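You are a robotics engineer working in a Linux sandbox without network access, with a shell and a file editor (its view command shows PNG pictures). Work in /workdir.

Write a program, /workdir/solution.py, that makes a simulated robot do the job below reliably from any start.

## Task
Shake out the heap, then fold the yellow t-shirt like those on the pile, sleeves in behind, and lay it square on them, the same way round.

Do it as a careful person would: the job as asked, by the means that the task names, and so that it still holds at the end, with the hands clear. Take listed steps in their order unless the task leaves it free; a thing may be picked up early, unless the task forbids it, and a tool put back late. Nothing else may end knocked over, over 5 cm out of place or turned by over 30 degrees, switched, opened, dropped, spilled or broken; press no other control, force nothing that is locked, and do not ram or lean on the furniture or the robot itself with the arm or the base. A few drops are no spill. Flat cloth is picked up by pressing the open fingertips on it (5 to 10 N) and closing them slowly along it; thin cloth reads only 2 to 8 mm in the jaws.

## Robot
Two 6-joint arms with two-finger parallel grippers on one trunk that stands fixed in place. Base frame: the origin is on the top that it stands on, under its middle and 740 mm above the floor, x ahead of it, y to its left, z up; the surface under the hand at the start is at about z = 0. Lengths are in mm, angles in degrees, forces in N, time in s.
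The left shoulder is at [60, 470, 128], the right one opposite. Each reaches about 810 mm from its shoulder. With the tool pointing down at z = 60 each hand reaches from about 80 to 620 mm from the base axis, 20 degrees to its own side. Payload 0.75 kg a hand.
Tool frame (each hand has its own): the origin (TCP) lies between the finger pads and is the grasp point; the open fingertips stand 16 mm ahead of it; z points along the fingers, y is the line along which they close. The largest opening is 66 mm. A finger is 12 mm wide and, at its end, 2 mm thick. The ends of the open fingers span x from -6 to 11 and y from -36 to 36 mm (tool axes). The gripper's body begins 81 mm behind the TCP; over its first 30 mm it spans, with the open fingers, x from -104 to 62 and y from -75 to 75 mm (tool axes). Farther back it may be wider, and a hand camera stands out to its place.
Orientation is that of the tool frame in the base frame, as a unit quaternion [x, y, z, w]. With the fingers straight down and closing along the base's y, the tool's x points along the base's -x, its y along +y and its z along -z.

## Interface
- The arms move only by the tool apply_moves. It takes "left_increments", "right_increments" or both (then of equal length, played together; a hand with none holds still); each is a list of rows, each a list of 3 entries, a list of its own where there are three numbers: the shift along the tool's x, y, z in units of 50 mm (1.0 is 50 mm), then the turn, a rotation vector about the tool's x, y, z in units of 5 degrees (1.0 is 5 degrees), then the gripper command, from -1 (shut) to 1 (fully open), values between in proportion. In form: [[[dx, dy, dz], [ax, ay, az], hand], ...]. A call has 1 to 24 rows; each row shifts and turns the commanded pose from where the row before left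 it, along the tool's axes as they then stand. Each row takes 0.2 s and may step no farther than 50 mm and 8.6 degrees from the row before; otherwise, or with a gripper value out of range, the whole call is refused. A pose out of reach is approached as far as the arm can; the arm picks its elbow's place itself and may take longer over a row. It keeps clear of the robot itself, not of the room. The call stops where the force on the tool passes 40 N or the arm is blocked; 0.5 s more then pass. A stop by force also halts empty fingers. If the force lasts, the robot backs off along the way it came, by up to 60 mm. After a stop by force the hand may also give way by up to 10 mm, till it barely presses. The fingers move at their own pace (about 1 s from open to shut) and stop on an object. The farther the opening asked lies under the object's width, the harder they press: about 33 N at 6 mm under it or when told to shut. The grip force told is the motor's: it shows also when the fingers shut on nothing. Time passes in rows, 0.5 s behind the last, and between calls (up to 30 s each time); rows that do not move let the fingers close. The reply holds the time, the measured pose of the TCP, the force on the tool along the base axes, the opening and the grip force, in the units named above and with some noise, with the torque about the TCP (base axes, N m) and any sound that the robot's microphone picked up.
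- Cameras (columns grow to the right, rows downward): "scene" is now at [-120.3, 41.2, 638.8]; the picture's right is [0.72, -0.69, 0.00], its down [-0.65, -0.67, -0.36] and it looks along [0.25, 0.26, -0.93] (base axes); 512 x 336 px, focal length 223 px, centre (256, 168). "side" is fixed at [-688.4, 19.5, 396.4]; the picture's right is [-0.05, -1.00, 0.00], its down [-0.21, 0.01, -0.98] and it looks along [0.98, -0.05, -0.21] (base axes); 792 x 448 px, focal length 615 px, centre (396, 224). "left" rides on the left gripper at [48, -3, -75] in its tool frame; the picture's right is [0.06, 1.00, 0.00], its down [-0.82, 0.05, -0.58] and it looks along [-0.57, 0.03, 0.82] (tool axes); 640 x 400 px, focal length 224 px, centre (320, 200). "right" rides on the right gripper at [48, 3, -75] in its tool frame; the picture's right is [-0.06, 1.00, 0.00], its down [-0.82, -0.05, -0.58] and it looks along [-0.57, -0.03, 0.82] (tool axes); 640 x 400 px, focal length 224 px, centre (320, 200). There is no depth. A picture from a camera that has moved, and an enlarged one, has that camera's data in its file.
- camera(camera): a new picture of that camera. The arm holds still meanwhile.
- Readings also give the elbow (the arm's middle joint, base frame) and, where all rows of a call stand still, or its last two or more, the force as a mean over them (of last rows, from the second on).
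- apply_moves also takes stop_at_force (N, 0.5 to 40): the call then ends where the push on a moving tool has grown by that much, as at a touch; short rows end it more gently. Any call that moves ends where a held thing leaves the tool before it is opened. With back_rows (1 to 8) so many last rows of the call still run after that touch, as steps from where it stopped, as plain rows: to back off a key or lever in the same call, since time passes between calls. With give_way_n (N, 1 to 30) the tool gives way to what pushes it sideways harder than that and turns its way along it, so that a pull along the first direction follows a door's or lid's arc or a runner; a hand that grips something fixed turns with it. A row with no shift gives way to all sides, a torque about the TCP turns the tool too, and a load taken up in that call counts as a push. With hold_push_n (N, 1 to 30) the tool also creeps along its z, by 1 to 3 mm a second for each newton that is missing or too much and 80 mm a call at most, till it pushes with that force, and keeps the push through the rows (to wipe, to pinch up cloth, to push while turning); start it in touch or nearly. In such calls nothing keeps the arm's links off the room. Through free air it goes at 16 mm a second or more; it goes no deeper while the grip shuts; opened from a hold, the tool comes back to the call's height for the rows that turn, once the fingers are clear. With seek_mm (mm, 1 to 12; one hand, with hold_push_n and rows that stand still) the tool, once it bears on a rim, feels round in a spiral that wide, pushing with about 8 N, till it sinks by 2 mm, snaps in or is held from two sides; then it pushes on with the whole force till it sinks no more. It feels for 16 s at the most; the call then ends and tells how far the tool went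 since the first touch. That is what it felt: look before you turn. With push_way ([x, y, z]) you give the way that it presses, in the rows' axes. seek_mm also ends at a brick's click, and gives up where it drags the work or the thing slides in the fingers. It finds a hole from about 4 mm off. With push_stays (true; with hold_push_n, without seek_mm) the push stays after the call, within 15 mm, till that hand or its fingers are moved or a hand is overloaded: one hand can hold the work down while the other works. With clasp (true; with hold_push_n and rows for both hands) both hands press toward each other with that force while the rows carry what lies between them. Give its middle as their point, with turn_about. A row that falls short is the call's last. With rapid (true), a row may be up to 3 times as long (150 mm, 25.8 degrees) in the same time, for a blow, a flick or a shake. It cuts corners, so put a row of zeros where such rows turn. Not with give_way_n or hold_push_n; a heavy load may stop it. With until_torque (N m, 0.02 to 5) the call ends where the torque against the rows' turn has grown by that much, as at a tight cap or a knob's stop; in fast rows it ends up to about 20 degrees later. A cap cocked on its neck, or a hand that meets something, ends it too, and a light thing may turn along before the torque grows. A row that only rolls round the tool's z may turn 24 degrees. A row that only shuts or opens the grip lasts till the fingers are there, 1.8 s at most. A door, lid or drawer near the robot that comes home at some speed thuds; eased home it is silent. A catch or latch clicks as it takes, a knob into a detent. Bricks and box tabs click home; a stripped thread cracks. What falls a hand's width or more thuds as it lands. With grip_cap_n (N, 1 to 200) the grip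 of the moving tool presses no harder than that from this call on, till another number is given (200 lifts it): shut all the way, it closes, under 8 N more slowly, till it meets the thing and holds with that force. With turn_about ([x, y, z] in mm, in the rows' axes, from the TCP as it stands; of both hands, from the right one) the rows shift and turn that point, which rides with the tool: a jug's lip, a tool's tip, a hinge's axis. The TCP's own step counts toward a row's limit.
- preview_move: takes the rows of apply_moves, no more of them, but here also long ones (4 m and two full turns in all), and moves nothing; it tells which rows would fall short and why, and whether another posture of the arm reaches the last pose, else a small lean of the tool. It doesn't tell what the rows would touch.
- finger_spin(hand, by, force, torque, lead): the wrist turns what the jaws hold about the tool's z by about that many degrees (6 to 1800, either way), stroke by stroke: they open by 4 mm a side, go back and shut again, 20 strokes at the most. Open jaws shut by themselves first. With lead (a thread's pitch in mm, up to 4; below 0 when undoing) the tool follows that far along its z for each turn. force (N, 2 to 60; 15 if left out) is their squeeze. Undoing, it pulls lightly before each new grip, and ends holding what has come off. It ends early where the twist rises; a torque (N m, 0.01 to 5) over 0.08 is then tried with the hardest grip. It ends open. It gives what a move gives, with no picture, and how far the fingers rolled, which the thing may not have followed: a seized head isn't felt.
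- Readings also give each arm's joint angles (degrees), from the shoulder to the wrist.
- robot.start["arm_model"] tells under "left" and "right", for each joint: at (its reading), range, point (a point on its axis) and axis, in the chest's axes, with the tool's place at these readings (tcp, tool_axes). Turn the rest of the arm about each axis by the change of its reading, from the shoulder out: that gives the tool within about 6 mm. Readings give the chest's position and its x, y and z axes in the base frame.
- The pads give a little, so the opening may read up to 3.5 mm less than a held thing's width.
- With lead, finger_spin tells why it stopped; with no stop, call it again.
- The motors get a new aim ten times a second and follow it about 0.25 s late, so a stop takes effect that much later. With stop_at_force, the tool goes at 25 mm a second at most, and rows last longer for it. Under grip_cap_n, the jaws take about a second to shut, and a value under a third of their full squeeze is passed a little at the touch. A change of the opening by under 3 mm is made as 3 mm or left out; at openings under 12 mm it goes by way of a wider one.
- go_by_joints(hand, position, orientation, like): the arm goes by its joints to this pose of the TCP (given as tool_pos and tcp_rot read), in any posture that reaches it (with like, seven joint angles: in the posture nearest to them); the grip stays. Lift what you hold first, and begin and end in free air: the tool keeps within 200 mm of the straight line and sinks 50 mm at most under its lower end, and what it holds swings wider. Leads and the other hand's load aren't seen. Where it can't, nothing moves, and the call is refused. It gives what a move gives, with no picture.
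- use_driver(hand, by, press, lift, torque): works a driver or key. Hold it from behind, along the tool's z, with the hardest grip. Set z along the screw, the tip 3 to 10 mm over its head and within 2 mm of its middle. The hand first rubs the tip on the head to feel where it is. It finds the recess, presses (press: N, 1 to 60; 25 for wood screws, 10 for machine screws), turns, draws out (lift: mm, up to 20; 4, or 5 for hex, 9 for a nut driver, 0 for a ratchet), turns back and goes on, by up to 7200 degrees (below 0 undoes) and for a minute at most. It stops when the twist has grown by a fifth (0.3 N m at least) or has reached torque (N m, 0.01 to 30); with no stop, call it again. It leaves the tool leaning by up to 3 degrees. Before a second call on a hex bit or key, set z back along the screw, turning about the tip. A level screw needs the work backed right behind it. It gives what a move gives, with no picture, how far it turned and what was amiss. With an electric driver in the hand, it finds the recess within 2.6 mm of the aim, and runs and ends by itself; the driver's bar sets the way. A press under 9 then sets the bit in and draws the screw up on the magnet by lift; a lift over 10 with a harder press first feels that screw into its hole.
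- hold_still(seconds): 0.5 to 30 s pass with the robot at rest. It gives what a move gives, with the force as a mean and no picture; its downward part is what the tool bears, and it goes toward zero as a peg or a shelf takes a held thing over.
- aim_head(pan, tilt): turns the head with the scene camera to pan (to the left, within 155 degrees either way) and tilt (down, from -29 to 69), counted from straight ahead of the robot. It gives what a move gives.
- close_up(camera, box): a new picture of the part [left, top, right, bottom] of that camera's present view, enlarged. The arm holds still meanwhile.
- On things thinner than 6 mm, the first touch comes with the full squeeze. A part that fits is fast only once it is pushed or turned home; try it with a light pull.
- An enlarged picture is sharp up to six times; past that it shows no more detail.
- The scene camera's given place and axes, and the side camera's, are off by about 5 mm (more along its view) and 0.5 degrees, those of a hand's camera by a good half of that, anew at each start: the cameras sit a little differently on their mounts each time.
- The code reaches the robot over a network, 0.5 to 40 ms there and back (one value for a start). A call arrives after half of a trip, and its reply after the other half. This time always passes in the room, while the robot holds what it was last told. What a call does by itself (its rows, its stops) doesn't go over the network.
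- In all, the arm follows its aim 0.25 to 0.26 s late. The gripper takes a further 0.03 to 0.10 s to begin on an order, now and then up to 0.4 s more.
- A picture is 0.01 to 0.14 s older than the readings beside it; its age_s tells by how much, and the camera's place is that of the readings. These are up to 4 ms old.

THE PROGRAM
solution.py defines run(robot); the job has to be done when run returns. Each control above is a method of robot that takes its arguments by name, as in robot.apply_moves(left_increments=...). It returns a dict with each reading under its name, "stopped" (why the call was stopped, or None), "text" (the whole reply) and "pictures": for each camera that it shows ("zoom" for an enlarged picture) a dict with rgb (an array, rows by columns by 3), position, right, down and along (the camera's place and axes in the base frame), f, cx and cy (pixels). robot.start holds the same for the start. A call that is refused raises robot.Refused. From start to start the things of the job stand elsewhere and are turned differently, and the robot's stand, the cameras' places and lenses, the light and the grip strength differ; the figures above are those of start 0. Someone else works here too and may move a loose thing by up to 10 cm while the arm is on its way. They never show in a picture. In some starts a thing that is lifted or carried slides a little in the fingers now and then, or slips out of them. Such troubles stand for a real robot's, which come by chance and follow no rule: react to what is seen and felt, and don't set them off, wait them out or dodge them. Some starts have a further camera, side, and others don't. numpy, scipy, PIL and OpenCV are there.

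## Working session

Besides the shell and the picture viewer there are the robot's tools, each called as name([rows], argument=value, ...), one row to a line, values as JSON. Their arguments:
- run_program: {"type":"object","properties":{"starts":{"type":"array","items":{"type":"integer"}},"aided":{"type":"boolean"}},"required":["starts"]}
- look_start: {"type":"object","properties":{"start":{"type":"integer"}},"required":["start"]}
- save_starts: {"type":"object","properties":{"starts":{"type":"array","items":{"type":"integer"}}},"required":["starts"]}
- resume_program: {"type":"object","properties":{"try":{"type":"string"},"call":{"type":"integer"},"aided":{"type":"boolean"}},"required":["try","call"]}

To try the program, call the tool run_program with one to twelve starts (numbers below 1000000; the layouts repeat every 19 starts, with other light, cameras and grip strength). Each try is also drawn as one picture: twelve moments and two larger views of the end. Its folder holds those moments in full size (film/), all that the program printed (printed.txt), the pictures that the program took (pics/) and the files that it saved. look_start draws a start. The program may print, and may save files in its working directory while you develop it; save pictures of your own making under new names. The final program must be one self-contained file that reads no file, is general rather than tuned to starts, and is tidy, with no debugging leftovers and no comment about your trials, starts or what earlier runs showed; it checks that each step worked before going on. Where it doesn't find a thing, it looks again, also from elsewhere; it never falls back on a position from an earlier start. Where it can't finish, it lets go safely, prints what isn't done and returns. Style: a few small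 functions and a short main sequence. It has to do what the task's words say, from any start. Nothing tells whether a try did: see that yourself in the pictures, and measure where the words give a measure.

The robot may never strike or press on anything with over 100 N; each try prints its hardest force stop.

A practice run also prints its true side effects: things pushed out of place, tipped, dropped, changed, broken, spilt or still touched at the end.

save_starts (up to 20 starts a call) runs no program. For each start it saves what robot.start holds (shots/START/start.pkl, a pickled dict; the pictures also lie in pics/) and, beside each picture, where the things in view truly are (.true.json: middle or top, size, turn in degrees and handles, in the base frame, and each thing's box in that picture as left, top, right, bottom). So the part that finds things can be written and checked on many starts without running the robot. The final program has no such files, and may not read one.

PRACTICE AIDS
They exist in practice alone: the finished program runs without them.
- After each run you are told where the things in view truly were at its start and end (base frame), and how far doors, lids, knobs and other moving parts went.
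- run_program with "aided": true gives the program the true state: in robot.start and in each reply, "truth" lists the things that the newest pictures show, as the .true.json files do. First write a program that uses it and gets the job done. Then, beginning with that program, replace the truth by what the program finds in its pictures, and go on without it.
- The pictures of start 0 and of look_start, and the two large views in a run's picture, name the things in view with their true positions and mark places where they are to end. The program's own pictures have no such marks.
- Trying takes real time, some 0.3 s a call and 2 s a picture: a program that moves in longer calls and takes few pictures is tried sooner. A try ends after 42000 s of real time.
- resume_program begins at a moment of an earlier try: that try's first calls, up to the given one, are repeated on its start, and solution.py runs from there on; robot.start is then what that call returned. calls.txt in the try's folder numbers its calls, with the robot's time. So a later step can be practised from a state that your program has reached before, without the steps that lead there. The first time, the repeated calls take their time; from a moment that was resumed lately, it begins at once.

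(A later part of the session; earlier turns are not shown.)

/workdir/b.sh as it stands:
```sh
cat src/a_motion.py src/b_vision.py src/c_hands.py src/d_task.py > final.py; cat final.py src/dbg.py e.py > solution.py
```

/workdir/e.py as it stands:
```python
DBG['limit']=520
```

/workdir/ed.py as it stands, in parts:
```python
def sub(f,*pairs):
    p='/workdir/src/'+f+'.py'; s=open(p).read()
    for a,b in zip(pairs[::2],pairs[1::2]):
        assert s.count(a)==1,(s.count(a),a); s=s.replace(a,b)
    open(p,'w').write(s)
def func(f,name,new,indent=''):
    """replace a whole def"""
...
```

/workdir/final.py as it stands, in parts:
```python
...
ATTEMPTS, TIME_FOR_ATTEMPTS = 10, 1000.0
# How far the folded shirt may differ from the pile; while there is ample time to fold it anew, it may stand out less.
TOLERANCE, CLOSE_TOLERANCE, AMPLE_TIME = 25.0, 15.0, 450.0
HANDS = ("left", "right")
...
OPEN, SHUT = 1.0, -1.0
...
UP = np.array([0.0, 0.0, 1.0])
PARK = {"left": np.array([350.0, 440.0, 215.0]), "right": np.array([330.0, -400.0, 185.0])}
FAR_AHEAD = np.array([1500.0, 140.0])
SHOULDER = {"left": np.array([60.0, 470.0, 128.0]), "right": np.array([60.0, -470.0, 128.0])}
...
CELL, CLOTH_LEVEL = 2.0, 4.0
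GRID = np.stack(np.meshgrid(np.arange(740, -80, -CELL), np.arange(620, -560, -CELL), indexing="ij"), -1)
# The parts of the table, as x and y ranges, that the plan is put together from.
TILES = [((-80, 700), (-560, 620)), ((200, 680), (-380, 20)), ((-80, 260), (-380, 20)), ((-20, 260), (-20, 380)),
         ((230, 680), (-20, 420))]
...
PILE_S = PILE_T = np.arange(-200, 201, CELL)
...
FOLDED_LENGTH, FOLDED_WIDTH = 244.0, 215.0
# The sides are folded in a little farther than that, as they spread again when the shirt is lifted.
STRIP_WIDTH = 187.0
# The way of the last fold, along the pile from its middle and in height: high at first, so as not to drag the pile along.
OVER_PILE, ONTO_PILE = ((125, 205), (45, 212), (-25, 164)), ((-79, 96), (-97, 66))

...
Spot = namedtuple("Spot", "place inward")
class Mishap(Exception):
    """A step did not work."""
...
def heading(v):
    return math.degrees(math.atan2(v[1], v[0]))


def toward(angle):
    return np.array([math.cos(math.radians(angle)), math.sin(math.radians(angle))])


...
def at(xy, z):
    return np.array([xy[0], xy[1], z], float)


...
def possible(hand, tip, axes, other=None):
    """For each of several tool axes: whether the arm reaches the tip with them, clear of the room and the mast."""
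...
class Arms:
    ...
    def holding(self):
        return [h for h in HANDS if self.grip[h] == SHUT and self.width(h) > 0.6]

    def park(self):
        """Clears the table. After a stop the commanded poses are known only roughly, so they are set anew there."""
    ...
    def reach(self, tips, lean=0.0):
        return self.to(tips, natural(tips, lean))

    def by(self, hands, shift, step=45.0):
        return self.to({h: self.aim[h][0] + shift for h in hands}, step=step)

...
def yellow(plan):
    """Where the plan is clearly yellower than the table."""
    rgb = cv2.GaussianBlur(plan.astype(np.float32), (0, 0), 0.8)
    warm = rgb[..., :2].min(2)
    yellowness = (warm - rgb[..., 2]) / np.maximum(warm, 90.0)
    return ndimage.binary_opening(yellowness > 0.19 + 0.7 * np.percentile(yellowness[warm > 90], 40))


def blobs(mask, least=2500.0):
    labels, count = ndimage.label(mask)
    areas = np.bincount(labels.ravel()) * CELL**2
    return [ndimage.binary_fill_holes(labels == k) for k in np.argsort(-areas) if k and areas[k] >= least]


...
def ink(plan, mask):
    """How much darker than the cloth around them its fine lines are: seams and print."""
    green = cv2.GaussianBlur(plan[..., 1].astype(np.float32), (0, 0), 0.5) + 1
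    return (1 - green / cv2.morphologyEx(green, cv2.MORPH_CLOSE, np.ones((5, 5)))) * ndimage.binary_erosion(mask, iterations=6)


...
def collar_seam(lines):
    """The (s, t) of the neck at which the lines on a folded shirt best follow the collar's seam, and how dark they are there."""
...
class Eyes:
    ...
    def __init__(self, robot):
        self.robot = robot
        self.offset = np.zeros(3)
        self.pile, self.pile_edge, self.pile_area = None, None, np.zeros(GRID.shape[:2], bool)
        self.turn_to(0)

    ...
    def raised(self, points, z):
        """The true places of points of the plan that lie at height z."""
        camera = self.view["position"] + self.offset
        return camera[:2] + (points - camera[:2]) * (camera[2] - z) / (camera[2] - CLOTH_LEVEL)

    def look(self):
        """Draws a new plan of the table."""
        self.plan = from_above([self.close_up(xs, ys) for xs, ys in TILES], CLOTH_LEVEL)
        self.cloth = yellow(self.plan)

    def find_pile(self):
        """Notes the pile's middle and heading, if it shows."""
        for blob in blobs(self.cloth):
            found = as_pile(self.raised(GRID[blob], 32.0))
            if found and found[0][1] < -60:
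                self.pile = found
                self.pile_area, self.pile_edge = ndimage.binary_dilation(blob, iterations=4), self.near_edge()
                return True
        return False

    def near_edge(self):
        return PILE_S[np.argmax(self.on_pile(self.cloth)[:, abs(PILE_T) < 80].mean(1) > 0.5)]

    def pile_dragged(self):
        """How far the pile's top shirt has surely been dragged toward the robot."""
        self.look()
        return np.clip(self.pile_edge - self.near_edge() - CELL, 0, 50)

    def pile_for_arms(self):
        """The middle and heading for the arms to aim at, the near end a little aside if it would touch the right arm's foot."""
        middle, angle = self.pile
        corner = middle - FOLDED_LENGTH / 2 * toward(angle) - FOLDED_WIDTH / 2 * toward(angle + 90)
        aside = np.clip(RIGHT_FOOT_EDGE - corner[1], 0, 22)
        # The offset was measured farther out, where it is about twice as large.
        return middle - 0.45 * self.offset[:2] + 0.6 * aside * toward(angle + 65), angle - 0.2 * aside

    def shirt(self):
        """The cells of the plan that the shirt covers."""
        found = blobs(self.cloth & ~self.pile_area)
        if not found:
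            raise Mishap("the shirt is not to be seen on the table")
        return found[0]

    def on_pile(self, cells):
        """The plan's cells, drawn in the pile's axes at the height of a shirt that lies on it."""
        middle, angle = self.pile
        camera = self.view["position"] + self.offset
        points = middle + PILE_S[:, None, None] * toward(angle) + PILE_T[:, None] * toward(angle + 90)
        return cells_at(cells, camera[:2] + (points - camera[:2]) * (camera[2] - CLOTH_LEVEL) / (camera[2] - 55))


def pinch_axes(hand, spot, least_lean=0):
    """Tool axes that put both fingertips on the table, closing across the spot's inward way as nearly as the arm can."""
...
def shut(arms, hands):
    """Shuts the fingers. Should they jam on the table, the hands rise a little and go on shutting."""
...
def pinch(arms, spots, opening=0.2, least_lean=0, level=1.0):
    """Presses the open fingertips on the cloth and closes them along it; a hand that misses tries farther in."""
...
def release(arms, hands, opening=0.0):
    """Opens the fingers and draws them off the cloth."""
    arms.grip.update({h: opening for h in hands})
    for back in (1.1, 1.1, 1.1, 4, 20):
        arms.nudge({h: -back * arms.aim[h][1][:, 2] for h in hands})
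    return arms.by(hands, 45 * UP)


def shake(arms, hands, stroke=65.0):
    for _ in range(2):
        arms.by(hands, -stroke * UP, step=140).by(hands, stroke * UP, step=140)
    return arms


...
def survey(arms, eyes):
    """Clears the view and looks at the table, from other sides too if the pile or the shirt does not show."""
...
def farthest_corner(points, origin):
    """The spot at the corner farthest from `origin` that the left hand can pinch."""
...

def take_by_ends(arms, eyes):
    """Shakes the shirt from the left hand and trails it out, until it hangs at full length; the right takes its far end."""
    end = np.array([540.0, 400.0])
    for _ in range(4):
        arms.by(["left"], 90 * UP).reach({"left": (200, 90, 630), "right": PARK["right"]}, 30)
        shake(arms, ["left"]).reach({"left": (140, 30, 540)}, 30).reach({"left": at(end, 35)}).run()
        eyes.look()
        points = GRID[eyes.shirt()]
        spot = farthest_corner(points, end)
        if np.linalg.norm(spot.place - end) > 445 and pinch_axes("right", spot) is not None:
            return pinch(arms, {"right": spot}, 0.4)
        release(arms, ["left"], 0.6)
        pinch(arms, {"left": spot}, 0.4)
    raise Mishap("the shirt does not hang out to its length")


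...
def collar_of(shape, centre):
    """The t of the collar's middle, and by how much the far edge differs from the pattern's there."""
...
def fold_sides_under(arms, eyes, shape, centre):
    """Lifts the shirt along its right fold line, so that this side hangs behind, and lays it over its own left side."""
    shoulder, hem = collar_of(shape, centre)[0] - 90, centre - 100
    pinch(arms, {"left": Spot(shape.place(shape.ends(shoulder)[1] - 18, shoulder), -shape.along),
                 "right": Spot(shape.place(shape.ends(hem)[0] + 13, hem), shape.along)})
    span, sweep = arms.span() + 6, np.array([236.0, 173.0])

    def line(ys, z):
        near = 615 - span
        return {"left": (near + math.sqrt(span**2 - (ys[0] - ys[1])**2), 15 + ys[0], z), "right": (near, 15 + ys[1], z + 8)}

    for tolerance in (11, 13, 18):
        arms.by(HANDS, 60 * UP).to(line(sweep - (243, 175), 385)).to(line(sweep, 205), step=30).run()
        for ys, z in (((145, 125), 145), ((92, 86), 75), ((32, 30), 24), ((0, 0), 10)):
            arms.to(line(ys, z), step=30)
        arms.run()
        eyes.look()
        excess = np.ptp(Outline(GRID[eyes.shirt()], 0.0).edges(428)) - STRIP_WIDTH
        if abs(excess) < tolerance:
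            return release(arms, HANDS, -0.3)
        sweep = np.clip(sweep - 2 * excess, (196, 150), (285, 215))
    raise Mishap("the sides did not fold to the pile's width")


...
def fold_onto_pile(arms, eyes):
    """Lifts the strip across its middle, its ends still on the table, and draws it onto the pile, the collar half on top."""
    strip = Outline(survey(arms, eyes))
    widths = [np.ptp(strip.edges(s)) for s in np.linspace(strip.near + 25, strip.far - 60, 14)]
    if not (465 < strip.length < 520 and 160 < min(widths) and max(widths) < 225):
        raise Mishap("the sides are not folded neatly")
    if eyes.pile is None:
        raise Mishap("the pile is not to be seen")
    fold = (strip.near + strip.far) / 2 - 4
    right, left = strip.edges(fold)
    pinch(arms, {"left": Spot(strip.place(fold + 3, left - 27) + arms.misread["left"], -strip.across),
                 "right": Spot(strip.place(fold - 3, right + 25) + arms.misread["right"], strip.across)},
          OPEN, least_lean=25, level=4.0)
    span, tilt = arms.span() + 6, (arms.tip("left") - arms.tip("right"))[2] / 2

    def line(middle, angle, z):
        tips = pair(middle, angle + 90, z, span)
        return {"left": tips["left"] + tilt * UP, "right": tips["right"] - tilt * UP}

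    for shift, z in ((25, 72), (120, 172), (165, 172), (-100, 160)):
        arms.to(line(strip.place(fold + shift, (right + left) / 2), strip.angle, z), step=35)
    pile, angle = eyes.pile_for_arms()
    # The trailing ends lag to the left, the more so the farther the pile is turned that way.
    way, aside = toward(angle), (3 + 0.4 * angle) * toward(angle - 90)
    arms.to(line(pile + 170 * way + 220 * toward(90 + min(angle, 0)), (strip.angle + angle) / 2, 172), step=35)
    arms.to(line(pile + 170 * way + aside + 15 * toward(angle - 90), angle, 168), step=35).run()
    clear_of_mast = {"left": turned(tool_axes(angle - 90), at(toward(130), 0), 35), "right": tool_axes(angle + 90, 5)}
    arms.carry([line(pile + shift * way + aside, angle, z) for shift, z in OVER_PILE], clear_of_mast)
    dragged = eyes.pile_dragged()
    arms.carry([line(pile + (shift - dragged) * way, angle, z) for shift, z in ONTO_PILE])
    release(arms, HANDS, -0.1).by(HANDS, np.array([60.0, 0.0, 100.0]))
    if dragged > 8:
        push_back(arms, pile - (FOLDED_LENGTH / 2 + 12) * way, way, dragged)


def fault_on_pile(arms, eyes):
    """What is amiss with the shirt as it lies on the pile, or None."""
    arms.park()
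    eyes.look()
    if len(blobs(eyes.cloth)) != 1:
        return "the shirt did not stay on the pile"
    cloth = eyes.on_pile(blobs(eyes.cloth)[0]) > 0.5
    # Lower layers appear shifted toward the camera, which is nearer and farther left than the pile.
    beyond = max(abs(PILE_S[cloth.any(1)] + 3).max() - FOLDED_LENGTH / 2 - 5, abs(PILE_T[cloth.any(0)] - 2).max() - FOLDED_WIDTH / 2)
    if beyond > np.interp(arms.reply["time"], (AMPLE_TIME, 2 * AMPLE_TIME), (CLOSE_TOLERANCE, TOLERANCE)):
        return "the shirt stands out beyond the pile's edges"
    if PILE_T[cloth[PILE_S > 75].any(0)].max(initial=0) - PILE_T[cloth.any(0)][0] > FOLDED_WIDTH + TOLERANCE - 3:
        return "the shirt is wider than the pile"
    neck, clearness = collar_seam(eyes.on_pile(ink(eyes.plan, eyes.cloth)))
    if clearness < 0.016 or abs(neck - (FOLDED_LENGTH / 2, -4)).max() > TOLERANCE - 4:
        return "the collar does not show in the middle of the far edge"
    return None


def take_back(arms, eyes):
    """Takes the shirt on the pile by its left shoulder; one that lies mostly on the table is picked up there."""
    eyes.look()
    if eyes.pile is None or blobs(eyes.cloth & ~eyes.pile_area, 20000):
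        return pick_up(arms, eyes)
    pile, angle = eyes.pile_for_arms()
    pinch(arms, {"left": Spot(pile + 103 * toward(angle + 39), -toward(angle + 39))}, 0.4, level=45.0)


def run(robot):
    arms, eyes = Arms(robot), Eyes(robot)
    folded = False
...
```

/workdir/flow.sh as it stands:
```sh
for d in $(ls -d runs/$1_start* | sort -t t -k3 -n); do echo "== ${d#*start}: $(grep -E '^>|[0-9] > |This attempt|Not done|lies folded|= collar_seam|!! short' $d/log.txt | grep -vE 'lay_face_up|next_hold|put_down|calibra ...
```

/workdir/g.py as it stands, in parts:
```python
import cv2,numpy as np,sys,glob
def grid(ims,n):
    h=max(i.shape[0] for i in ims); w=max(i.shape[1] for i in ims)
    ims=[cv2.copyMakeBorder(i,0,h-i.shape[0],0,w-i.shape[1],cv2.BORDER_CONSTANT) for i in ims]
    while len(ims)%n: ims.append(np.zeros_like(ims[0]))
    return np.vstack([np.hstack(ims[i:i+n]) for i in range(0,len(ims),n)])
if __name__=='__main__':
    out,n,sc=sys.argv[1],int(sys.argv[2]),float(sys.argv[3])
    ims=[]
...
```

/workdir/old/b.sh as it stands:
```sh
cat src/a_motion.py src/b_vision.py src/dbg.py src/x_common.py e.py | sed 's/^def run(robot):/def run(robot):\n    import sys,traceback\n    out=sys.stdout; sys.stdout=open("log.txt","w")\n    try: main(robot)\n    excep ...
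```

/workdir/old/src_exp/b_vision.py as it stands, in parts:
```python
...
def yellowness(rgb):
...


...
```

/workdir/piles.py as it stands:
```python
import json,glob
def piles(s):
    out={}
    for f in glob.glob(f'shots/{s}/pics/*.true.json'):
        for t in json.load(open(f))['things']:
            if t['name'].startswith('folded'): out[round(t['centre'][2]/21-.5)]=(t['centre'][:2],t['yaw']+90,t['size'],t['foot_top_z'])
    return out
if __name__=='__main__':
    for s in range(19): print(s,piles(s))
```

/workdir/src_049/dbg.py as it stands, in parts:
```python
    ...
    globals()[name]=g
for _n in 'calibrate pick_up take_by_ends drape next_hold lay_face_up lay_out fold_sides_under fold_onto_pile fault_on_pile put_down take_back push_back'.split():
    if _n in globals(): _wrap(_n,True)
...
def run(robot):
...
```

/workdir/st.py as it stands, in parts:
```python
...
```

```bash
cd /workdir; python3 - <<'E'
from ed import *
sub('a_motion',
'np.arange(740, -80, -CELL)','np.arange(740, -140, -CELL)',
'TILES = [((-80, 700), (-560, 620)),','TILES = [((-140, 700), (-560, 620)),',
'STRIP_WIDTH = 187.0','STRIP_WIDTH = 192.0',
'''# The way of the last fold, along the pile from its middle and in height: high at first, so as not to drag the pile along.
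OVER_PILE, ONTO_PILE = ((125, 205), (45, 212), (-25, 164)), ((-79, 96), (-97, 66))''',
'''# The way of the last fold, along the pile from its middle and in height. Any higher, and the sleeves swing out.
OVER_PILE, ONTO_PILE = ((90, 176), (35, 204), (-25, 170)), ((-81, 97), (-98, 66))''',
'''# How far the folded shirt may differ from the pile; while there is ample time to fold it anew, it may stand out less.
TOLERANCE, CLOSE_TOLERANCE, AMPLE_TIME = 25.0, 15.0, 450.0''',
'''# How far the folded shirt may seem to differ from the pile; less while there is ample time to fold it anew.
TOLERANCE, CLOSE_TOLERANCE, AMPLE_TIME = 26.0, 19.0, 400.0''',
'FAR_AHEAD = np.array([1500.0, 140.0])','FAR_AHEAD, TRAIL_END = np.array([1500.0, 140.0]), np.array([540.0, 400.0])')
sub('b_vision',
'''    """Where the plan is clearly yellower than the table."""''','''    """Where the plan is clearly yellower than the table, and than the wooden floor that may show behind the robot."""''',
'''    return ndimage.binary_opening(yellowness > 0.19 + 0.7 * np.percentile(yellowness[warm > 90], 40))''',
'''    table = np.percentile(yellowness[warm > 90], 40)
    return ndimage.binary_opening(yellowness > 0.7 * table + np.where(GRID[..., 0] > -80, 0.19, 0.32))''',
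'''        self.pile, self.pile_edge, self.pile_area = None, None, np.zeros(GRID.shape[:2], bool)
''','''        self.pile, self.pile_edge, self.pile_play = None, None, 0.0
        self.pile_area = np.zeros(GRID.shape[:2], bool)
''',
'''        """Notes the pile's middle and heading, if it shows."""''','''        """Notes the pile's middle and heading, if it shows. A shift within its play leaves its rightful place as noted."""''',
'''                self.pile = found
                self.pile_area, self.pile_edge = ndimage.binary_dilation(blob, iterations=4), self.near_edge()
''','''                self.pile_area = ndimage.binary_dilation(blob, iterations=4)
                if self.pile is None or np.linalg.norm(found[0] - self.pile[0]) > self.pile_play:
                    self.pile = found
                    self.pile_edge = self.near_edge()
''',
'''        self.look()
        return np.clip(self.pile_edge - self.near_edge() - CELL, 0, 50)''','''        self.look()
        self.pile_play = 35.0
        return np.clip(self.pile_edge - self.near_edge() - CELL, 0, 65)''')
func('d_task','pick_up','''
def trail_out(arms, eyes):
    """Shakes the shirt from the left hand and trails it out over the table. Gives the spot at its far end."""
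    arms.by(["left"], 90 * UP).reach({"left": (200, 90, 630), "right": PARK["right"]}, 30)
    shake(arms, ["left"]).reach({"left": (140, 30, 540)}, 30).reach({"left": at(TRAIL_END, 35)}).run()
    eyes.look()
    return farthest_corner(GRID[eyes.shirt()], TRAIL_END)


def regrasp(arms, spot):
    pinch(release(arms, ["left"], 0.6), {"left": spot}, 0.4)


def pick_up(arms, eyes):
    """Takes the shirt in the left hand, a heap by its top and anything flatter by a corner, and then by its far end."""
    points = survey(arms, eyes)
    if np.linalg.norm(points - points.mean(0), axis=1).max() < 170:
        arms.grip["left"] = OPEN
        arms.reach({"left": at(eyes.raised(points.mean(0), 60.0), 175)}).by(["left"], -110 * UP).run()
        shut(arms, ["left"])
        if not arms.holding():
            release(arms, ["left"]).by(["left"], 70 * UP)
            points = survey(arms, eyes)
    if not arms.holding():
        pinch(arms, {"left": farthest_corner(points, FAR_AHEAD)}, 0.5)
    regrasp(arms, trail_out(arms, eyes))
''')
func('d_task','take_by_ends','''
def take_by_ends(arms, eyes):
    """Trails the shirt out until it hangs at full length from the left hand; the right hand takes its far end."""
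    for _ in range(4):
        spot = trail_out(arms, eyes)
        if np.linalg.norm(spot.place - TRAIL_END) > 445 and pinch_axes("right", spot) is not None:
            return pinch(arms, {"right": spot}, 0.4)
        regrasp(arms, spot)
    raise Mishap("the shirt does not hang out to its length")
''')
func('d_task','take_back','''
def take_back(arms, eyes):
    """Takes the shirt off the pile by its left shoulder, then by its right hem corner, then by its left cuff."""
    eyes.look()
    if eyes.pile is None or blobs(eyes.cloth & ~eyes.pile_area, 20000):
        return pick_up(arms, eyes)
    pile, angle = eyes.pile_for_arms()
    pinch(arms, {"left": Spot(pile + 103 * toward(angle + 39), -toward(angle + 39))}, 0.4, level=45.0)
    for _ in range(2):
        regrasp(arms, trail_out(arms, eyes))
''')
func('d_task','fault_on_pile','''
def fault_on_pile(arms, eyes):
    """What is amiss with the shirt as it lies on the pile, or None."""
    arms.park()
    eyes.look()
    found = blobs(eyes.cloth)
    if len(found) != 1:
        return "the shirt did not stay on the pile"
    tolerance = np.interp(arms.reply["time"], (AMPLE_TIME, 2 * AMPLE_TIME), (CLOSE_TOLERANCE, TOLERANCE))
    cloth = eyes.on_pile(found[0]) > 0.5
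    beside = eyes.on_pile(found[0] & ~ndimage.binary_erosion(eyes.pile_area, iterations=2)) > 0.5
    # Lower layers appear shifted toward the camera, which is nearer and farther left than the pile.
    if (abs(PILE_S[beside.any(1)] + 3).max(initial=0) > FOLDED_LENGTH / 2 + 5 + tolerance
            or abs(PILE_T[beside.any(0)] - 2).max(initial=0) > FOLDED_WIDTH / 2 + tolerance):
        return "the shirt stands out beyond the pile's edges"
    if PILE_T[cloth[PILE_S > 75].any(0)].max(initial=0) - PILE_T[cloth.any(0)][0] > FOLDED_WIDTH + tolerance + 4:
        return "the shirt is wider than the pile"
    neck, clearness = collar_seam(eyes.on_pile(ink(eyes.plan, eyes.cloth)))
    if clearness < 0.016 or abs(neck - (FOLDED_LENGTH / 2, -4)).max() > tolerance + 2:
        return "the collar does not show in the middle of the far edge"
    return None
''')
sub('d_task',
'collar_of(shape, centre)[0] - 90,','collar_of(shape, centre)[0] - 94,',
'np.array([236.0, 173.0])','np.array([244.0, 177.0])',
'(strip.near + strip.far) / 2 - 4','(strip.near + strip.far) / 2 - 5',
'(3 + 0.4 * angle)','(8 + 0.4 * angle)',
'aside + 15 * toward(angle - 90), angle, 168)','aside + 12 * toward(angle - 90), angle, 168)',
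'if dragged > 8:','if dragged > 12:')
E
sed -i "s/'calibrate pick_up take_by_ends/'calibrate pick_up trail_out take_by_ends/" src/dbg.py; echo "DBG['limit']=300" > e.py; sh b.sh; python3 -c "import solution"; python3 - <<'E'
from final import *
# reach of push_back for all piles and drags
from piles import piles
for s in range(19):
    c,a=piles(s).get(1,([56,-199],15))[:2]; c=np.array(c,float); w=toward(a); e=c-134*w; o=[]
    for d in (13,35,65):
        st=e-(d+35)*w; ax=pinch_axes('right',Spot(st,w))
        o.append(None if ax is None else (int(heading(-ax[:,0])),int(np.degrees(np.arccos(-ax[2,2]))),bool(possible('right',at(e,33),ax[None])[0])))
    print(s,c,a,o)
E
```

```text
<stdin>:8: RuntimeWarning: invalid value encountered in arccos
Traceback (most recent call last):
  File "<stdin>", line 8, in <module>
ValueError: cannot convert float NaN to integer
```

```bash
cd /workdir; python3 - <<'E'
from final import *
from piles import piles
for s in range(19):
    c,a=piles(s).get(1,([56,-199],15))[:2]; c=np.array(c,float); w=toward(a); e=c-134*w; o=[]
    for d in (13,35,65):
        st=e-(d+35)*w; ax=pinch_axes('right',Spot(st,w))
        o.append(None if ax is None else (int(heading(-ax[:,0])),int(np.degrees(np.arccos(min(1,-ax[2,2])))),bool(possible('right',at(e,33),ax[None])[0])))
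    print(s,c,a,o)
E
```

```text
0 [  76. -247.] -5.0 [(175, 0, True), (175, 0, True), (175, 0, True)]
1 [  97. -203.] 17.0 [(-163, 0, True), (-163, 0, True), (-163, 0, True)]
2 [ 236. -209.] -13.0 [(167, 0, True), (167, 0, True), (167, 0, True)]
3 [ 105. -199.] -11.0 [(169, 0, True), (169, 0, True), (169, 0, True)]
4 [ 161. -214.] -14.0 [(166, 0, True), (166, 0, True), (166, 0, True)]
5 [ 178. -237.] 7.0 [(-173, 0, True), (-173, 0, True), (-173, 0, True)]
6 [ 124. -218.] -11.0 [(169, 0, True), (169, 0, True), (169, 0, True)]
7 [ 134. -231.] -26.0 [(154, 0, True), (154, 0, True), (154, 0, True)]
8 [ 179. -234.] 11.0 [(-169, 0, True), (-169, 0, True), (-169, 0, True)]
9 [ 183. -229.] -5.0 [(175, 0, True), (175, 0, True), (175, 0, True)]
10 [ 191. -227.] 1.0 [(-179, 0, True), (-179, 0, True), (-179, 0, True)]
11 [  56. -199.] 15 [(-165, 0, True), (-165, 0, True), (-165, 0, True)]
12 [  99. -213.] 16.0 [(-164, 0, True), (-164, 0, True), (-164, 0, True)]
13 [  78. -207.] -2.0 [(178, 0, True), (178, 0, True), (178, 0, True)]
14 [ 208. -207.] 0.0 [(180, 0, True), (180, 0, True), (180, 0, True)]
15 [ 201. -215.] -1.0 [(179, 0, True), (179, 0, True), (179, 0, True)]
16 [ 135. -215.] -7.0 [(173, 0, True), (173, 0, True), (173, 0, True)]
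17 [ 188. -246.] 28.0 [(28, 0, True), (28, 0, True), (-152, 0, True)]
18 [ 248. -218.] -10.0 [(170, 0, True), (170, 0, True), (170, 0, True)]
```

```bash
cd /workdir; echo "DBG['limit']=315" > e.py; sh b.sh; python3 -c "import solution"
```

```text
(no output)
```

run_program(starts=[228,229,230,231,232,233,235,236,239,240,241,245], aided=true)

```text
start 228: the program ran to its end; ended at 316 s after 308 calls; force stops 0; side effects: class tee is still touched; picture: runs/050_start228/film.png
truly, at the start (base frame, mm): yellow t-shirt middle [129.0, 162.0, 36.0], its own corners (two of the hem, then the upper outer ends) [[56.0, 166.0, 3.0], [141.0, 183.0, 20.0], [145.0, 61.0, 1.0], [75.0, 239.0, 1.0]], the middle of its top edge [221.0, 114.0, 3.0], 17% lying open; folded yellow t-shirt middle [76.0, -247.0, 31.0], turned -95.0 degrees; folded yellow t-shirt middle [85.0, -249.0, 10.0], turned -97.0 degrees
truly, at the end (base frame, mm): yellow t-shirt middle [345.0, 256.0, 15.0], its own corners (two of the hem, then the upper outer ends) [[167.0, 98.0, 27.0], [127.0, 137.0, 9.0], [390.0, 211.0, 1.0], [412.0, 305.0, 1.0]], the middle of its top edge [537.0, 395.0, 41.0], 35% lying open; folded yellow t-shirt middle [85.0, -249.0, 10.0], turned -97.0 degrees; folded yellow t-shirt middle [76.0, -247.0, 31.0], turned -95.0 degrees
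G['limit']: raise TimeUp()
                                        ^^^^^^^^^^^^^^
<run_path>.TimeUp

start 229: the program ran to its end; ended at 318 s after 319 calls; force stops 0; side effects: class tee is still touched; picture: runs/050_start229/film.png
truly, at the start (base frame, mm): yellow t-shirt middle [79.0, 212.0, 36.0], its own corners (two of the hem, then the upper outer ends) [[6.0, 216.0, 3.0], [91.0, 233.0, 20.0], [95.0, 111.0, 1.0], [25.0, 289.0, 1.0]], the middle of its top edge [171.0, 164.0, 3.0], 17% lying open; folded yellow t-shirt middle [97.0, -203.0, 31.0], turned -73.0 degrees; folded yellow t-shirt middle [106.0, -190.0, 10.0], turned -76.0 degrees
truly, at the end (base frame, mm): yellow t-shirt middle [154.0, 58.0, 177.0], its own corners (two of the hem, then the upper outer ends) [[211.0, 113.0, 191.0], [187.0, 63.0, 470.0], [198.0, 72.0, 93.0], [115.0, -36.0, 2.0]], the middle of its top edge [139.0, 91.0, 2.0], 15% lying open; folded yellow t-shirt middle [90.0, -210.0, 31.0], turned -79.0 degrees; folded yellow t-shirt middle [108.0, -190.0, 10.0], turned -76.0 degrees
truly, parts that move: brown card box right side turns from 90 (shut) to 0 (open) degrees: 0 at the start, 0 to 0 on the way, 0 at the end; brown card box right front ear turns from 90 (shut) to 0 (open) degrees: -0 at the start, -0 to -0 on the way, -0 at the end; brown card box inner wall turns from 90 (shut) to 0 (open) degrees: 0 at the start, 0 to 0 on the way, 0 at the end; brown card box wall top turns from 90 (shut) to 0 (open) degrees: -0 at the start, -0 to -0 on the way, -0 at the end; brown card box front wall turns from 90 (shut) to 0 (open) degrees: -0 at the start, -0 to -0 on the way, -0 at the end
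G['limit']: raise TimeUp()
                                        ^^^^^^^^^^^^^^
<run_path>.TimeUp

start 230: the program ran to its end; ended at 124 s after 142 calls; force stops 0; side effects: none; picture: runs/050_start230/film.png
truly, at the start (base frame, mm): yellow t-shirt middle [129.0, 162.0, 36.0], its own corners (two of the hem, then the upper outer ends) [[56.0, 166.0, 3.0], [141.0, 183.0, 20.0], [145.0, 61.0, 1.0], [75.0, 239.0, 1.0]], the middle of its top edge [221.0, 114.0, 3.0], 17% lying open; folded yellow t-shirt middle [236.0, -209.0, 31.0], turned -103.0 degrees; folded yellow t-shirt middle [246.0, -212.0, 10.0], turned -105.0 degrees; pen stand middle [495.0, 465.0, 695.0], turned -90.0 degrees
truly, at the end (base frame, mm): yellow t-shirt middle [231.0, -203.0, 57.0], its own corners (two of the hem, then the upper outer ends) [[347.0, -168.0, 48.0], [329.0, -259.0, 44.0], [283.0, -197.0, 62.0], [255.0, -266.0, 48.0]], the middle of its top edge [362.0, -233.0, 50.0], 28% lying open; folded yellow t-shirt middle [236.0, -209.0, 31.0], turned -103.0 degrees; folded yellow t-shirt middle [246.0, -212.0, 10.0], turned -105.0 degrees
truly, parts that move: brown card box right back ear turns from 90 (shut) to 0 (open) degrees: 0 at the start, 0 to 0 on the way, 0 at the end; brown card box right side turns from 90 (shut) to 0 (open) degrees: 0 at the start, 0 to 0 on the way, 0 at the end; brown card box right front ear turns from 90 (shut) to 0 (open) degrees: -0 at the start, -0 to -0 on the way, -0 at the end; brown card box back wall turns from 90 (shut) to 0 (open) degrees: -0 at the start, -0 to -0 on the way, -0 at the end; brown card box lid turns from 90 (shut) to 0 (open) degrees: 0 at the start, 0 to 0 on the way, 0 at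 the end; brown card box left back ear turns from 90 (shut) to 0 (open) degrees: 0 at the start, 0 to 0 on the way, 0 at the end; brown card box left side turns from 90 (shut) to 0 (open) degrees: 0 at the start, 0 to 0 on the way, 0 at the end; brown card box front wall turns from 90 (shut) to 0 (open) degrees: -0 at the start, -0 to -0 on the way, -0 at the end

start 231: the program ran to its end; ended at 128 s after 141 calls; force stops 0; side effects: none; picture: runs/050_start231/film.png
truly, at the start (base frame, mm): yellow t-shirt middle [129.0, 162.0, 36.0], its own corners (two of the hem, then the upper outer ends) [[56.0, 166.0, 3.0], [141.0, 183.0, 20.0], [145.0, 61.0, 1.0], [75.0, 239.0, 1.0]], the middle of its top edge [221.0, 114.0, 3.0], 17% lying open; folded yellow t-shirt middle [105.0, -199.0, 31.0], turned -101.0 degrees; folded yellow t-shirt middle [114.0, -203.0, 10.0], turned -103.0 degrees
truly, at the end (base frame, mm): yellow t-shirt middle [98.0, -193.0, 54.0], its own corners (two of the hem, then the upper outer ends) [[223.0, -150.0, 46.0], [198.0, -273.0, 53.0], [155.0, -151.0, 56.0], [120.0, -268.0, 51.0]], the middle of its top edge [225.0, -211.0, 46.0], 28% lying open; folded yellow t-shirt middle [105.0, -199.0, 31.0], turned -101.0 degrees; folded yellow t-shirt middle [114.0, -203.0, 10.0], turned -103.0 degrees

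start 232: the program ran to its end; ended at 128 s after 144 calls; force stops 0; side effects: none; picture: runs/050_start232/film.png
truly, at the start (base frame, mm): yellow t-shirt middle [121.0, 148.0, 36.0], its own corners (two of the hem, then the upper outer ends) [[194.0, 144.0, 3.0], [109.0, 127.0, 20.0], [105.0, 249.0, 1.0], [175.0, 71.0, 1.0]], the middle of its top edge [29.0, 196.0, 3.0], 17% lying open; folded yellow t-shirt middle [161.0, -214.0, 31.0], turned -104.0 degrees; folded yellow t-shirt middle [171.0, -216.0, 10.0], turned -107.0 degrees
truly, at the end (base frame, mm): yellow t-shirt middle [146.0, -213.0, 54.0], its own corners (two of the hem, then the upper outer ends) [[264.0, -202.0, 48.0], [226.0, -307.0, 44.0], [218.0, -183.0, 56.0], [164.0, -264.0, 46.0]], the middle of its top edge [276.0, -229.0, 43.0], 30% lying open; folded yellow t-shirt middle [161.0, -214.0, 31.0], turned -104.0 degrees; folded yellow t-shirt middle [171.0, -216.0, 10.0], turned -107.0 degrees

start 233: the program ran to its end; ended at 316 s after 273 calls; force stops 0; side effects: class tee is still touched; picture: runs/050_start233/film.png
truly, at the start (base frame, mm): yellow t-shirt middle [129.0, 162.0, 36.0], its own corners (two of the hem, then the upper outer ends) [[56.0, 166.0, 3.0], [141.0, 183.0, 20.0], [145.0, 61.0, 1.0], [75.0, 239.0, 1.0]], the middle of its top edge [221.0, 114.0, 3.0], 17% lying open; folded yellow t-shirt middle [178.0, -237.0, 31.0], turned -83.0 degrees; folded yellow t-shirt middle [190.0, -228.0, 10.0], turned -86.0 degrees
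truly, at the end (base frame, mm): yellow t-shirt middle [399.0, 117.0, 9.0], its own corners (two of the hem, then the upper outer ends) [[129.0, 191.0, 2.0], [159.0, 72.0, 2.0], [544.0, 183.0, 14.0], [465.0, 76.0, 3.0]], the middle of its top edge [612.0, 130.0, 2.0], 49% lying open; folded yellow t-shirt middle [190.0, -228.0, 10.0], turned -86.0 degrees; folded yellow t-shirt middle [178.0, -237.0, 31.0], turned -83.0 degrees
G['limit']: raise TimeUp()
                                        ^^^^^^^^^^^^^^
<run_path>.TimeUp

start 235: the program ran to its end; ended at 319 s after 212 calls; force stops 0; side effects: class tee is still touched; picture: runs/050_start235/film.png
truly, at the start (base frame, mm): yellow t-shirt middle [121.0, 148.0, 36.0], its own corners (two of the hem, then the upper outer ends) [[194.0, 144.0, 3.0], [109.0, 127.0, 20.0], [105.0, 249.0, 1.0], [175.0, 71.0, 1.0]], the middle of its top edge [29.0, 196.0, 3.0], 17% lying open; folded yellow t-shirt middle [134.0, -231.0, 31.0], turned -116.0 degrees; folded yellow t-shirt middle [144.0, -226.0, 10.0], turned -118.0 degrees
truly, at the end (base frame, mm): yellow t-shirt middle [132.0, 51.0, 232.0], its own corners (two of the hem, then the upper outer ends) [[133.0, 48.0, 120.0], [112.0, 56.0, 2.0], [146.0, 39.0, 32.0], [145.0, 8.0, 478.0]], the middle of its top edge [184.0, 13.0, 294.0], 13% lying open; folded yellow t-shirt middle [134.0, -231.0, 31.0], turned -116.0 degrees; folded yellow t-shirt middle [144.0, -226.0, 10.0], turned -118.0 degrees
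G['limit']: raise TimeUp()
                                        ^^^^^^^^^^^^^^
<run_path>.TimeUp

start 236: the program ran to its end; ended at 192 s after 186 calls; force stops 0; side effects: none; picture: runs/050_start236/film.png
truly, at the start (base frame, mm): yellow t-shirt middle [121.0, 148.0, 36.0], its own corners (two of the hem, then the upper outer ends) [[194.0, 144.0, 3.0], [109.0, 127.0, 20.0], [105.0, 249.0, 1.0], [175.0, 71.0, 1.0]], the middle of its top edge [29.0, 196.0, 3.0], 17% lying open; folded yellow t-shirt middle [179.0, -234.0, 31.0], turned -79.0 degrees; folded yellow t-shirt middle [190.0, -221.0, 10.0], turned -81.0 degrees
truly, at the end (base frame, mm): yellow t-shirt middle [171.0, -243.0, 54.0], its own corners (two of the hem, then the upper outer ends) [[265.0, -161.0, 46.0], [283.0, -277.0, 43.0], [225.0, -176.0, 55.0], [213.0, -287.0, 50.0]], the middle of its top edge [300.0, -218.0, 41.0], 29% lying open; folded yellow t-shirt middle [179.0, -234.0, 31.0], turned -79.0 degrees; folded yellow t-shirt middle [190.0, -221.0, 10.0], turned -81.0 degrees

start 239: the program ran to its end; ended at 127 s after 146 calls; force stops 0; side effects: none; picture: runs/050_start239/film.png
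truly, at the start (base frame, mm): yellow t-shirt middle [71.0, 198.0, 36.0], its own corners (two of the hem, then the upper outer ends) [[144.0, 194.0, 3.0], [59.0, 177.0, 20.0], [55.0, 299.0, 1.0], [125.0, 121.0, 1.0]], the middle of its top edge [-21.0, 246.0, 3.0], 17% lying open
truly, at the end (base frame, mm): yellow t-shirt middle [34.0, -205.0, 53.0], its own corners (two of the hem, then the upper outer ends) [[124.0, -94.0, 48.0], [154.0, -228.0, 48.0], [77.0, -150.0, 55.0], [79.0, -249.0, 60.0]], the middle of its top edge [156.0, -175.0, 43.0], 29% lying open; folded yellow t-shirt middle [56.0, -199.0, 31.0], turned -75.0 degrees; folded yellow t-shirt middle [66.0, -186.0, 10.0], turned -78.0 degrees

start 240: the program ran to its end; ended at 268 s after 237 calls; force stops 0; side effects: none; picture: runs/050_start240/film.png
truly, at the start (base frame, mm): yellow t-shirt middle [121.0, 148.0, 36.0], its own corners (two of the hem, then the upper outer ends) [[194.0, 144.0, 3.0], [109.0, 127.0, 20.0], [105.0, 249.0, 1.0], [175.0, 71.0, 1.0]], the middle of its top edge [29.0, 196.0, 3.0], 17% lying open; folded yellow t-shirt middle [99.0, -213.0, 31.0], turned -74.0 degrees; folded yellow t-shirt middle [109.0, -200.0, 10.0], turned -76.0 degrees
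truly, at the end (base frame, mm): yellow t-shirt middle [99.0, -215.0, 52.0], its own corners (two of the hem, then the upper outer ends) [[161.0, -131.0, 48.0], [203.0, -249.0, 56.0], [146.0, -157.0, 55.0], [161.0, -219.0, 47.0]], the middle of its top edge [226.0, -187.0, 36.0], 31% lying open; folded yellow t-shirt middle [99.0, -213.0, 31.0], turned -74.0 degrees; folded yellow t-shirt middle [109.0, -200.0, 10.0], turned -76.0 degrees
truly, parts that move: brown card box right side turns from 90 (shut) to 0 (open) degrees: 0 at the start, 0 to 0 on the way, 0 at the end; brown card box right front ear turns from 90 (shut) to 0 (open) degrees: -0 at the start, -0 to -0 on the way, -0 at the end; brown card box back wall turns from 90 (shut) to 0 (open) degrees: -0 at the start, -0 to -0 on the way, -0 at the end; brown card box left side turns from 90 (shut) to 0 (open) degrees: 0 at the start, 0 to 0 on the way, 0 at the end; brown card box front wall turns from 90 (shut) to 0 (open) degrees: -0 at the start, -0 to -0 on the way, -0 at the end; brown card box wall top turns from 90 (shut) to 0 (open) degrees: -0 at the start, -0 to -0 on the way, -0 at the end; brown card box inner wall turns from 90 (shut) to 0 (open) degrees: 0 at the start, 0 to 0 on the way, 0 at the end

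start 241: the program ran to its end; ended at 140 s after 151 calls; force stops 0; side effects: none; picture: runs/050_start241/film.png
truly, at the start (base frame, mm): yellow t-shirt middle [121.0, 148.0, 36.0], its own corners (two of the hem, then the upper outer ends) [[194.0, 144.0, 3.0], [109.0, 127.0, 20.0], [105.0, 249.0, 1.0], [175.0, 71.0, 1.0]], the middle of its top edge [29.0, 196.0, 3.0], 17% lying open; folded yellow t-shirt middle [78.0, -207.0, 31.0], turned -92.0 degrees
truly, at the end (base frame, mm): yellow t-shirt middle [65.0, -211.0, 53.0], its own corners (two of the hem, then the upper outer ends) [[187.0, -173.0, 47.0], [175.0, -293.0, 49.0], [115.0, -174.0, 53.0], [118.0, -257.0, 48.0]], the middle of its top edge [186.0, -209.0, 48.0], 28% lying open; folded yellow t-shirt middle [78.0, -207.0, 31.0], turned -92.0 degrees; folded yellow t-shirt middle [86.0, -205.0, 10.0], turned -94.0 degrees

start 245: the program ran to its end; ended at 319 s after 271 calls; force stops 0; side effects: class tee is still touched; picture: runs/050_start245/film.png
truly, at the start (base frame, mm): yellow t-shirt middle [129.0, 112.0, 36.0], its own corners (two of the hem, then the upper outer ends) [[56.0, 116.0, 3.0], [141.0, 133.0, 20.0], [145.0, 11.0, 1.0], [75.0, 189.0, 1.0]], the middle of its top edge [221.0, 64.0, 3.0], 17% lying open; folded yellow t-shirt middle [188.0, -246.0, 31.0], turned -62.0 degrees; folded yellow t-shirt middle [188.0, -244.0, 10.0], turned -62.0 degrees
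truly, at the end (base frame, mm): yellow t-shirt middle [512.0, 159.0, 7.0], its own corners (two of the hem, then the upper outer ends) [[281.0, -27.0, 3.0], [282.0, 317.0, 13.0], [648.0, 387.0, 26.0], [617.0, -100.0, 4.0]], the middle of its top edge [527.0, 169.0, 8.0], 71% lying open; folded yellow t-shirt middle [188.0, -246.0, 31.0], turned -62.0 degrees; folded yellow t-shirt middle [188.0, -244.0, 10.0], turned -62.0 degrees
G['limit']: raise TimeUp()
                                        ^^^^^^^^^^^^^^
<run_path>.TimeUp
```

```bash
cd /workdir; sh flow.sh 050 | sed 's/trail_out@[0-9]* /t /g; s/!! short[^@]*\(take\|drape\|ends\|LAY\|U@\|X@\)/ \1/g' | cut -c1-800; python3 bs.py 050; python3 ev.py 050 > /dev/null; grep -h pile_dragged runs/050_start*/log.txt | tr -d '\n'
```

```text
== 228: pick_up@8 t ends@34 t drape@49 LAY@65 U@81 X@94 !! the shirt stands out beyond the pile's edges. take_back@128 t t ends@167 t drape@182 LAY@197 U@213 X@226 !! the shirt stands out beyond the pile's edges. take_back@260 t t ends@301 t 
== 229: pick_up@8 t ends@34 t drape@49 LAY@64 U@79 X@93 push_back@120 !! the shirt stands out beyond the pile's edges. take_back@138 t t ends@177 t drape@193 drape@202 drape@211 LAY@227 U@243 X@257   = collar_seam [(98,-10) 0.04] !! the collar does not show in the middle of the far edge. take_back@290 t t 
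== 230: pick_up@7 t ends@32 t drape@46 LAY@62 U@78 X@92   = collar_seam [(138,-10) 0.03] The shirt lies folded on the pile. 
== 231: pick_up@8 t ends@33 t drape@49 LAY@65 U@80 X@94   = collar_seam [(118,-2) 0.04] The shirt lies folded on the pile. 
== 232: pick_up@7 t ends@32 t drape@48 LAY@63 U@79 X@93   = collar_seam [(118,10) 0.04] The shirt lies folded on the pile. 
== 233: pick_up@8 t ends@32 t drape@48 ends@66 t t drape@98 drape@113 LAY@129 U@145 X@166   = collar_seam [(134,18) 0.04] !! the collar does not show in the middle of the far edge. take_back@200 t t ends@240 t drape@255 LAY@271 U@287 X@308 
== 235: pick_up@7 t ends@32 t drape@48 ends@65 t drape@80 ends@99 t drape@114 ends@132 t drape@147 ends@164 t drape@179 drape@194 ends@213 t drape@228 ends@247 t drape@262 drape@277 LAY@293 ends@314 t 
== 236: pick_up@7 t ends@31 t drape@47 LAY@64 ends@84 t drape@99 drape@114 LAY@130 U@145 X@158   = collar_seam [(122,-10) 0.04] The shirt lies folded on the pile. 
== 239: pick_up@8 t ends@33 t drape@49 LAY@65 U@79 X@93   = collar_seam [(106,-8) 0.04] The shirt lies folded on the pile. 
== 240: pick_up@8 t ends@33 t drape@50 ends@68 t drape@82 ends@100 t drape@116 ends@134 t drape@148 drape@164 drape@173 drape@183 LAY@200 U@216 X@231   = collar_seam [(124,-12) 0.04] The shirt lies folded on the pile. 
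== 241: pick_up@8 t ends@33 t drape@48 drape@64 LAY@73 U@89 X@103   = collar_seam [(116,2) 0.04] The shirt lies folded on the pile. 
== 245: pick_up@8 t ends@34 t drape@48 drape@64 LAY@80 U@97 X@111 !! the shirt stands out beyond the pile's edges. take_back@146 t t ends@187 t drape@204 !! a corner of the shirt is not where it should be. pick_up@217 t ends@244 t drape@259 ends@278 t drape@293 drape@309 
050 228 cam near,far,R,L [-4.  8.  4. 22.] W 242.0 neck [136  40] 0.027 | true [-15.  17.  -3.  26.] W 238 neck [139.  47.] | seen [9. 3.] 2
050 228 cam near,far,R,L [-4.  8.  4. 26.] W 244.0 neck [122  32] 0.035 | true [-1. -1.  5. 27.] W 247 neck [121.  41.] | seen [9. 3.] 2
050 229 cam near,far,R,L [ 14. -18.  22.   8.] W 242.0 neck [104  -8] 0.044 | true [ 14. -20.  20.   7.] W 242 neck [102.  -8.] | seen [6. 6.] 0
050 229 cam near,far,R,L [ 8. -8. 10. 10.] W 230.0 neck [ 98 -10] 0.041 | true [ 7. -1. 12. 12.] W 239 neck [121.   1.] | seen [6. 6.] 0
050 230 cam near,far,R,L [ 4. 10.  8. -2.] W 220.0 neck [138 -10] 0.026 | true [-6.  6. 10. -5.] W 220 neck [128.   5.] | seen [-0. -2.] 1
050 231 cam near,far,R,L [-2.  6.  0. 16.] W 232.0 neck [118  -2] 0.041 | true [ -6.  -2. -12.  17.] W 220 neck [120.  11.] | seen [ 5. -0.] 1
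050 232 cam near,far,R,L [ 6.  0.  8. -2.] W 220.0 neck [118  10] 0.042 | true [-1. -7. -5. -1.] W 208 neck [115.  13.] | seen [-5.  4.] -1
050 233 cam near,far,R,L [ 0. 14.  6. 10.] W 232.0 neck [134  18] 0.042 | true [-21.  10. -13.   6.] W 208 neck [132.  27.] | seen [ 9. -4.] 0
050 236 cam near,far,R,L [ 0.  4. 12. 12.] W 234.0 neck [122 -10] 0.039 | true [ -6.  -0.  10. -17.] W 208 neck [122.  -7.] | seen [-4. -7.] 1
050 239 cam near,far,R,L [ 14. -16.  10.  14.] W 230.0 neck [106  -8] 0.043 | true [  7. -19.   6.  10.] W 231 neck [103.  -3.] | seen [2. 1.] 0
050 240 cam near,far,R,L [-2.  4. 14. 12.] W 236.0 neck [124 -12] 0.043 | true [-8.  7.  9. 11.] W 235 neck [129. -10.] | seen [7. 8.] 1
050 241 cam near,far,R,L [ 0.  0. 14.  6.] W 234.0 neck [116   2] 0.043 | true [  2. -14.  16.   7.] W 238 neck [108.   2.] | seen [-4. -9.] 1
050 245 cam near,far,R,L [-4. 20. 10. 18.] W 240.0 neck [134   2] 0.033 | true [-12.  25.   4.   6.] W 224 neck [147.  -0.] | seen [-5. -3.] 0
cam [  2.   2.  10.  12. 234. 121.   3.] [ 6. 11.  5.  8.  7. 12. 16.]
true [ -4.   0.   5.   8. 228. 122.   9.] [ 9. 13. 10. 11. 13. 13. 18.]
diff [ 6.  2.  5.  4.  6. -1. -6.] [ 6.  6.  6.  8. 10.  8.  5.]
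  = pile_dragged 0.00  = pile_dragged 0.00  = pile_dragged 14  = pile_dragged 8  = pile_dragged 0.00  = pile_dragged 0.00  = pile_dragged 0.00  = pile_dragged 0.00  = pile_dragged 0.00  = pile_dragged 0.00  = pile_dragged 0.00  = pile_dragged 0.00  = pile_dragged 0.00
```

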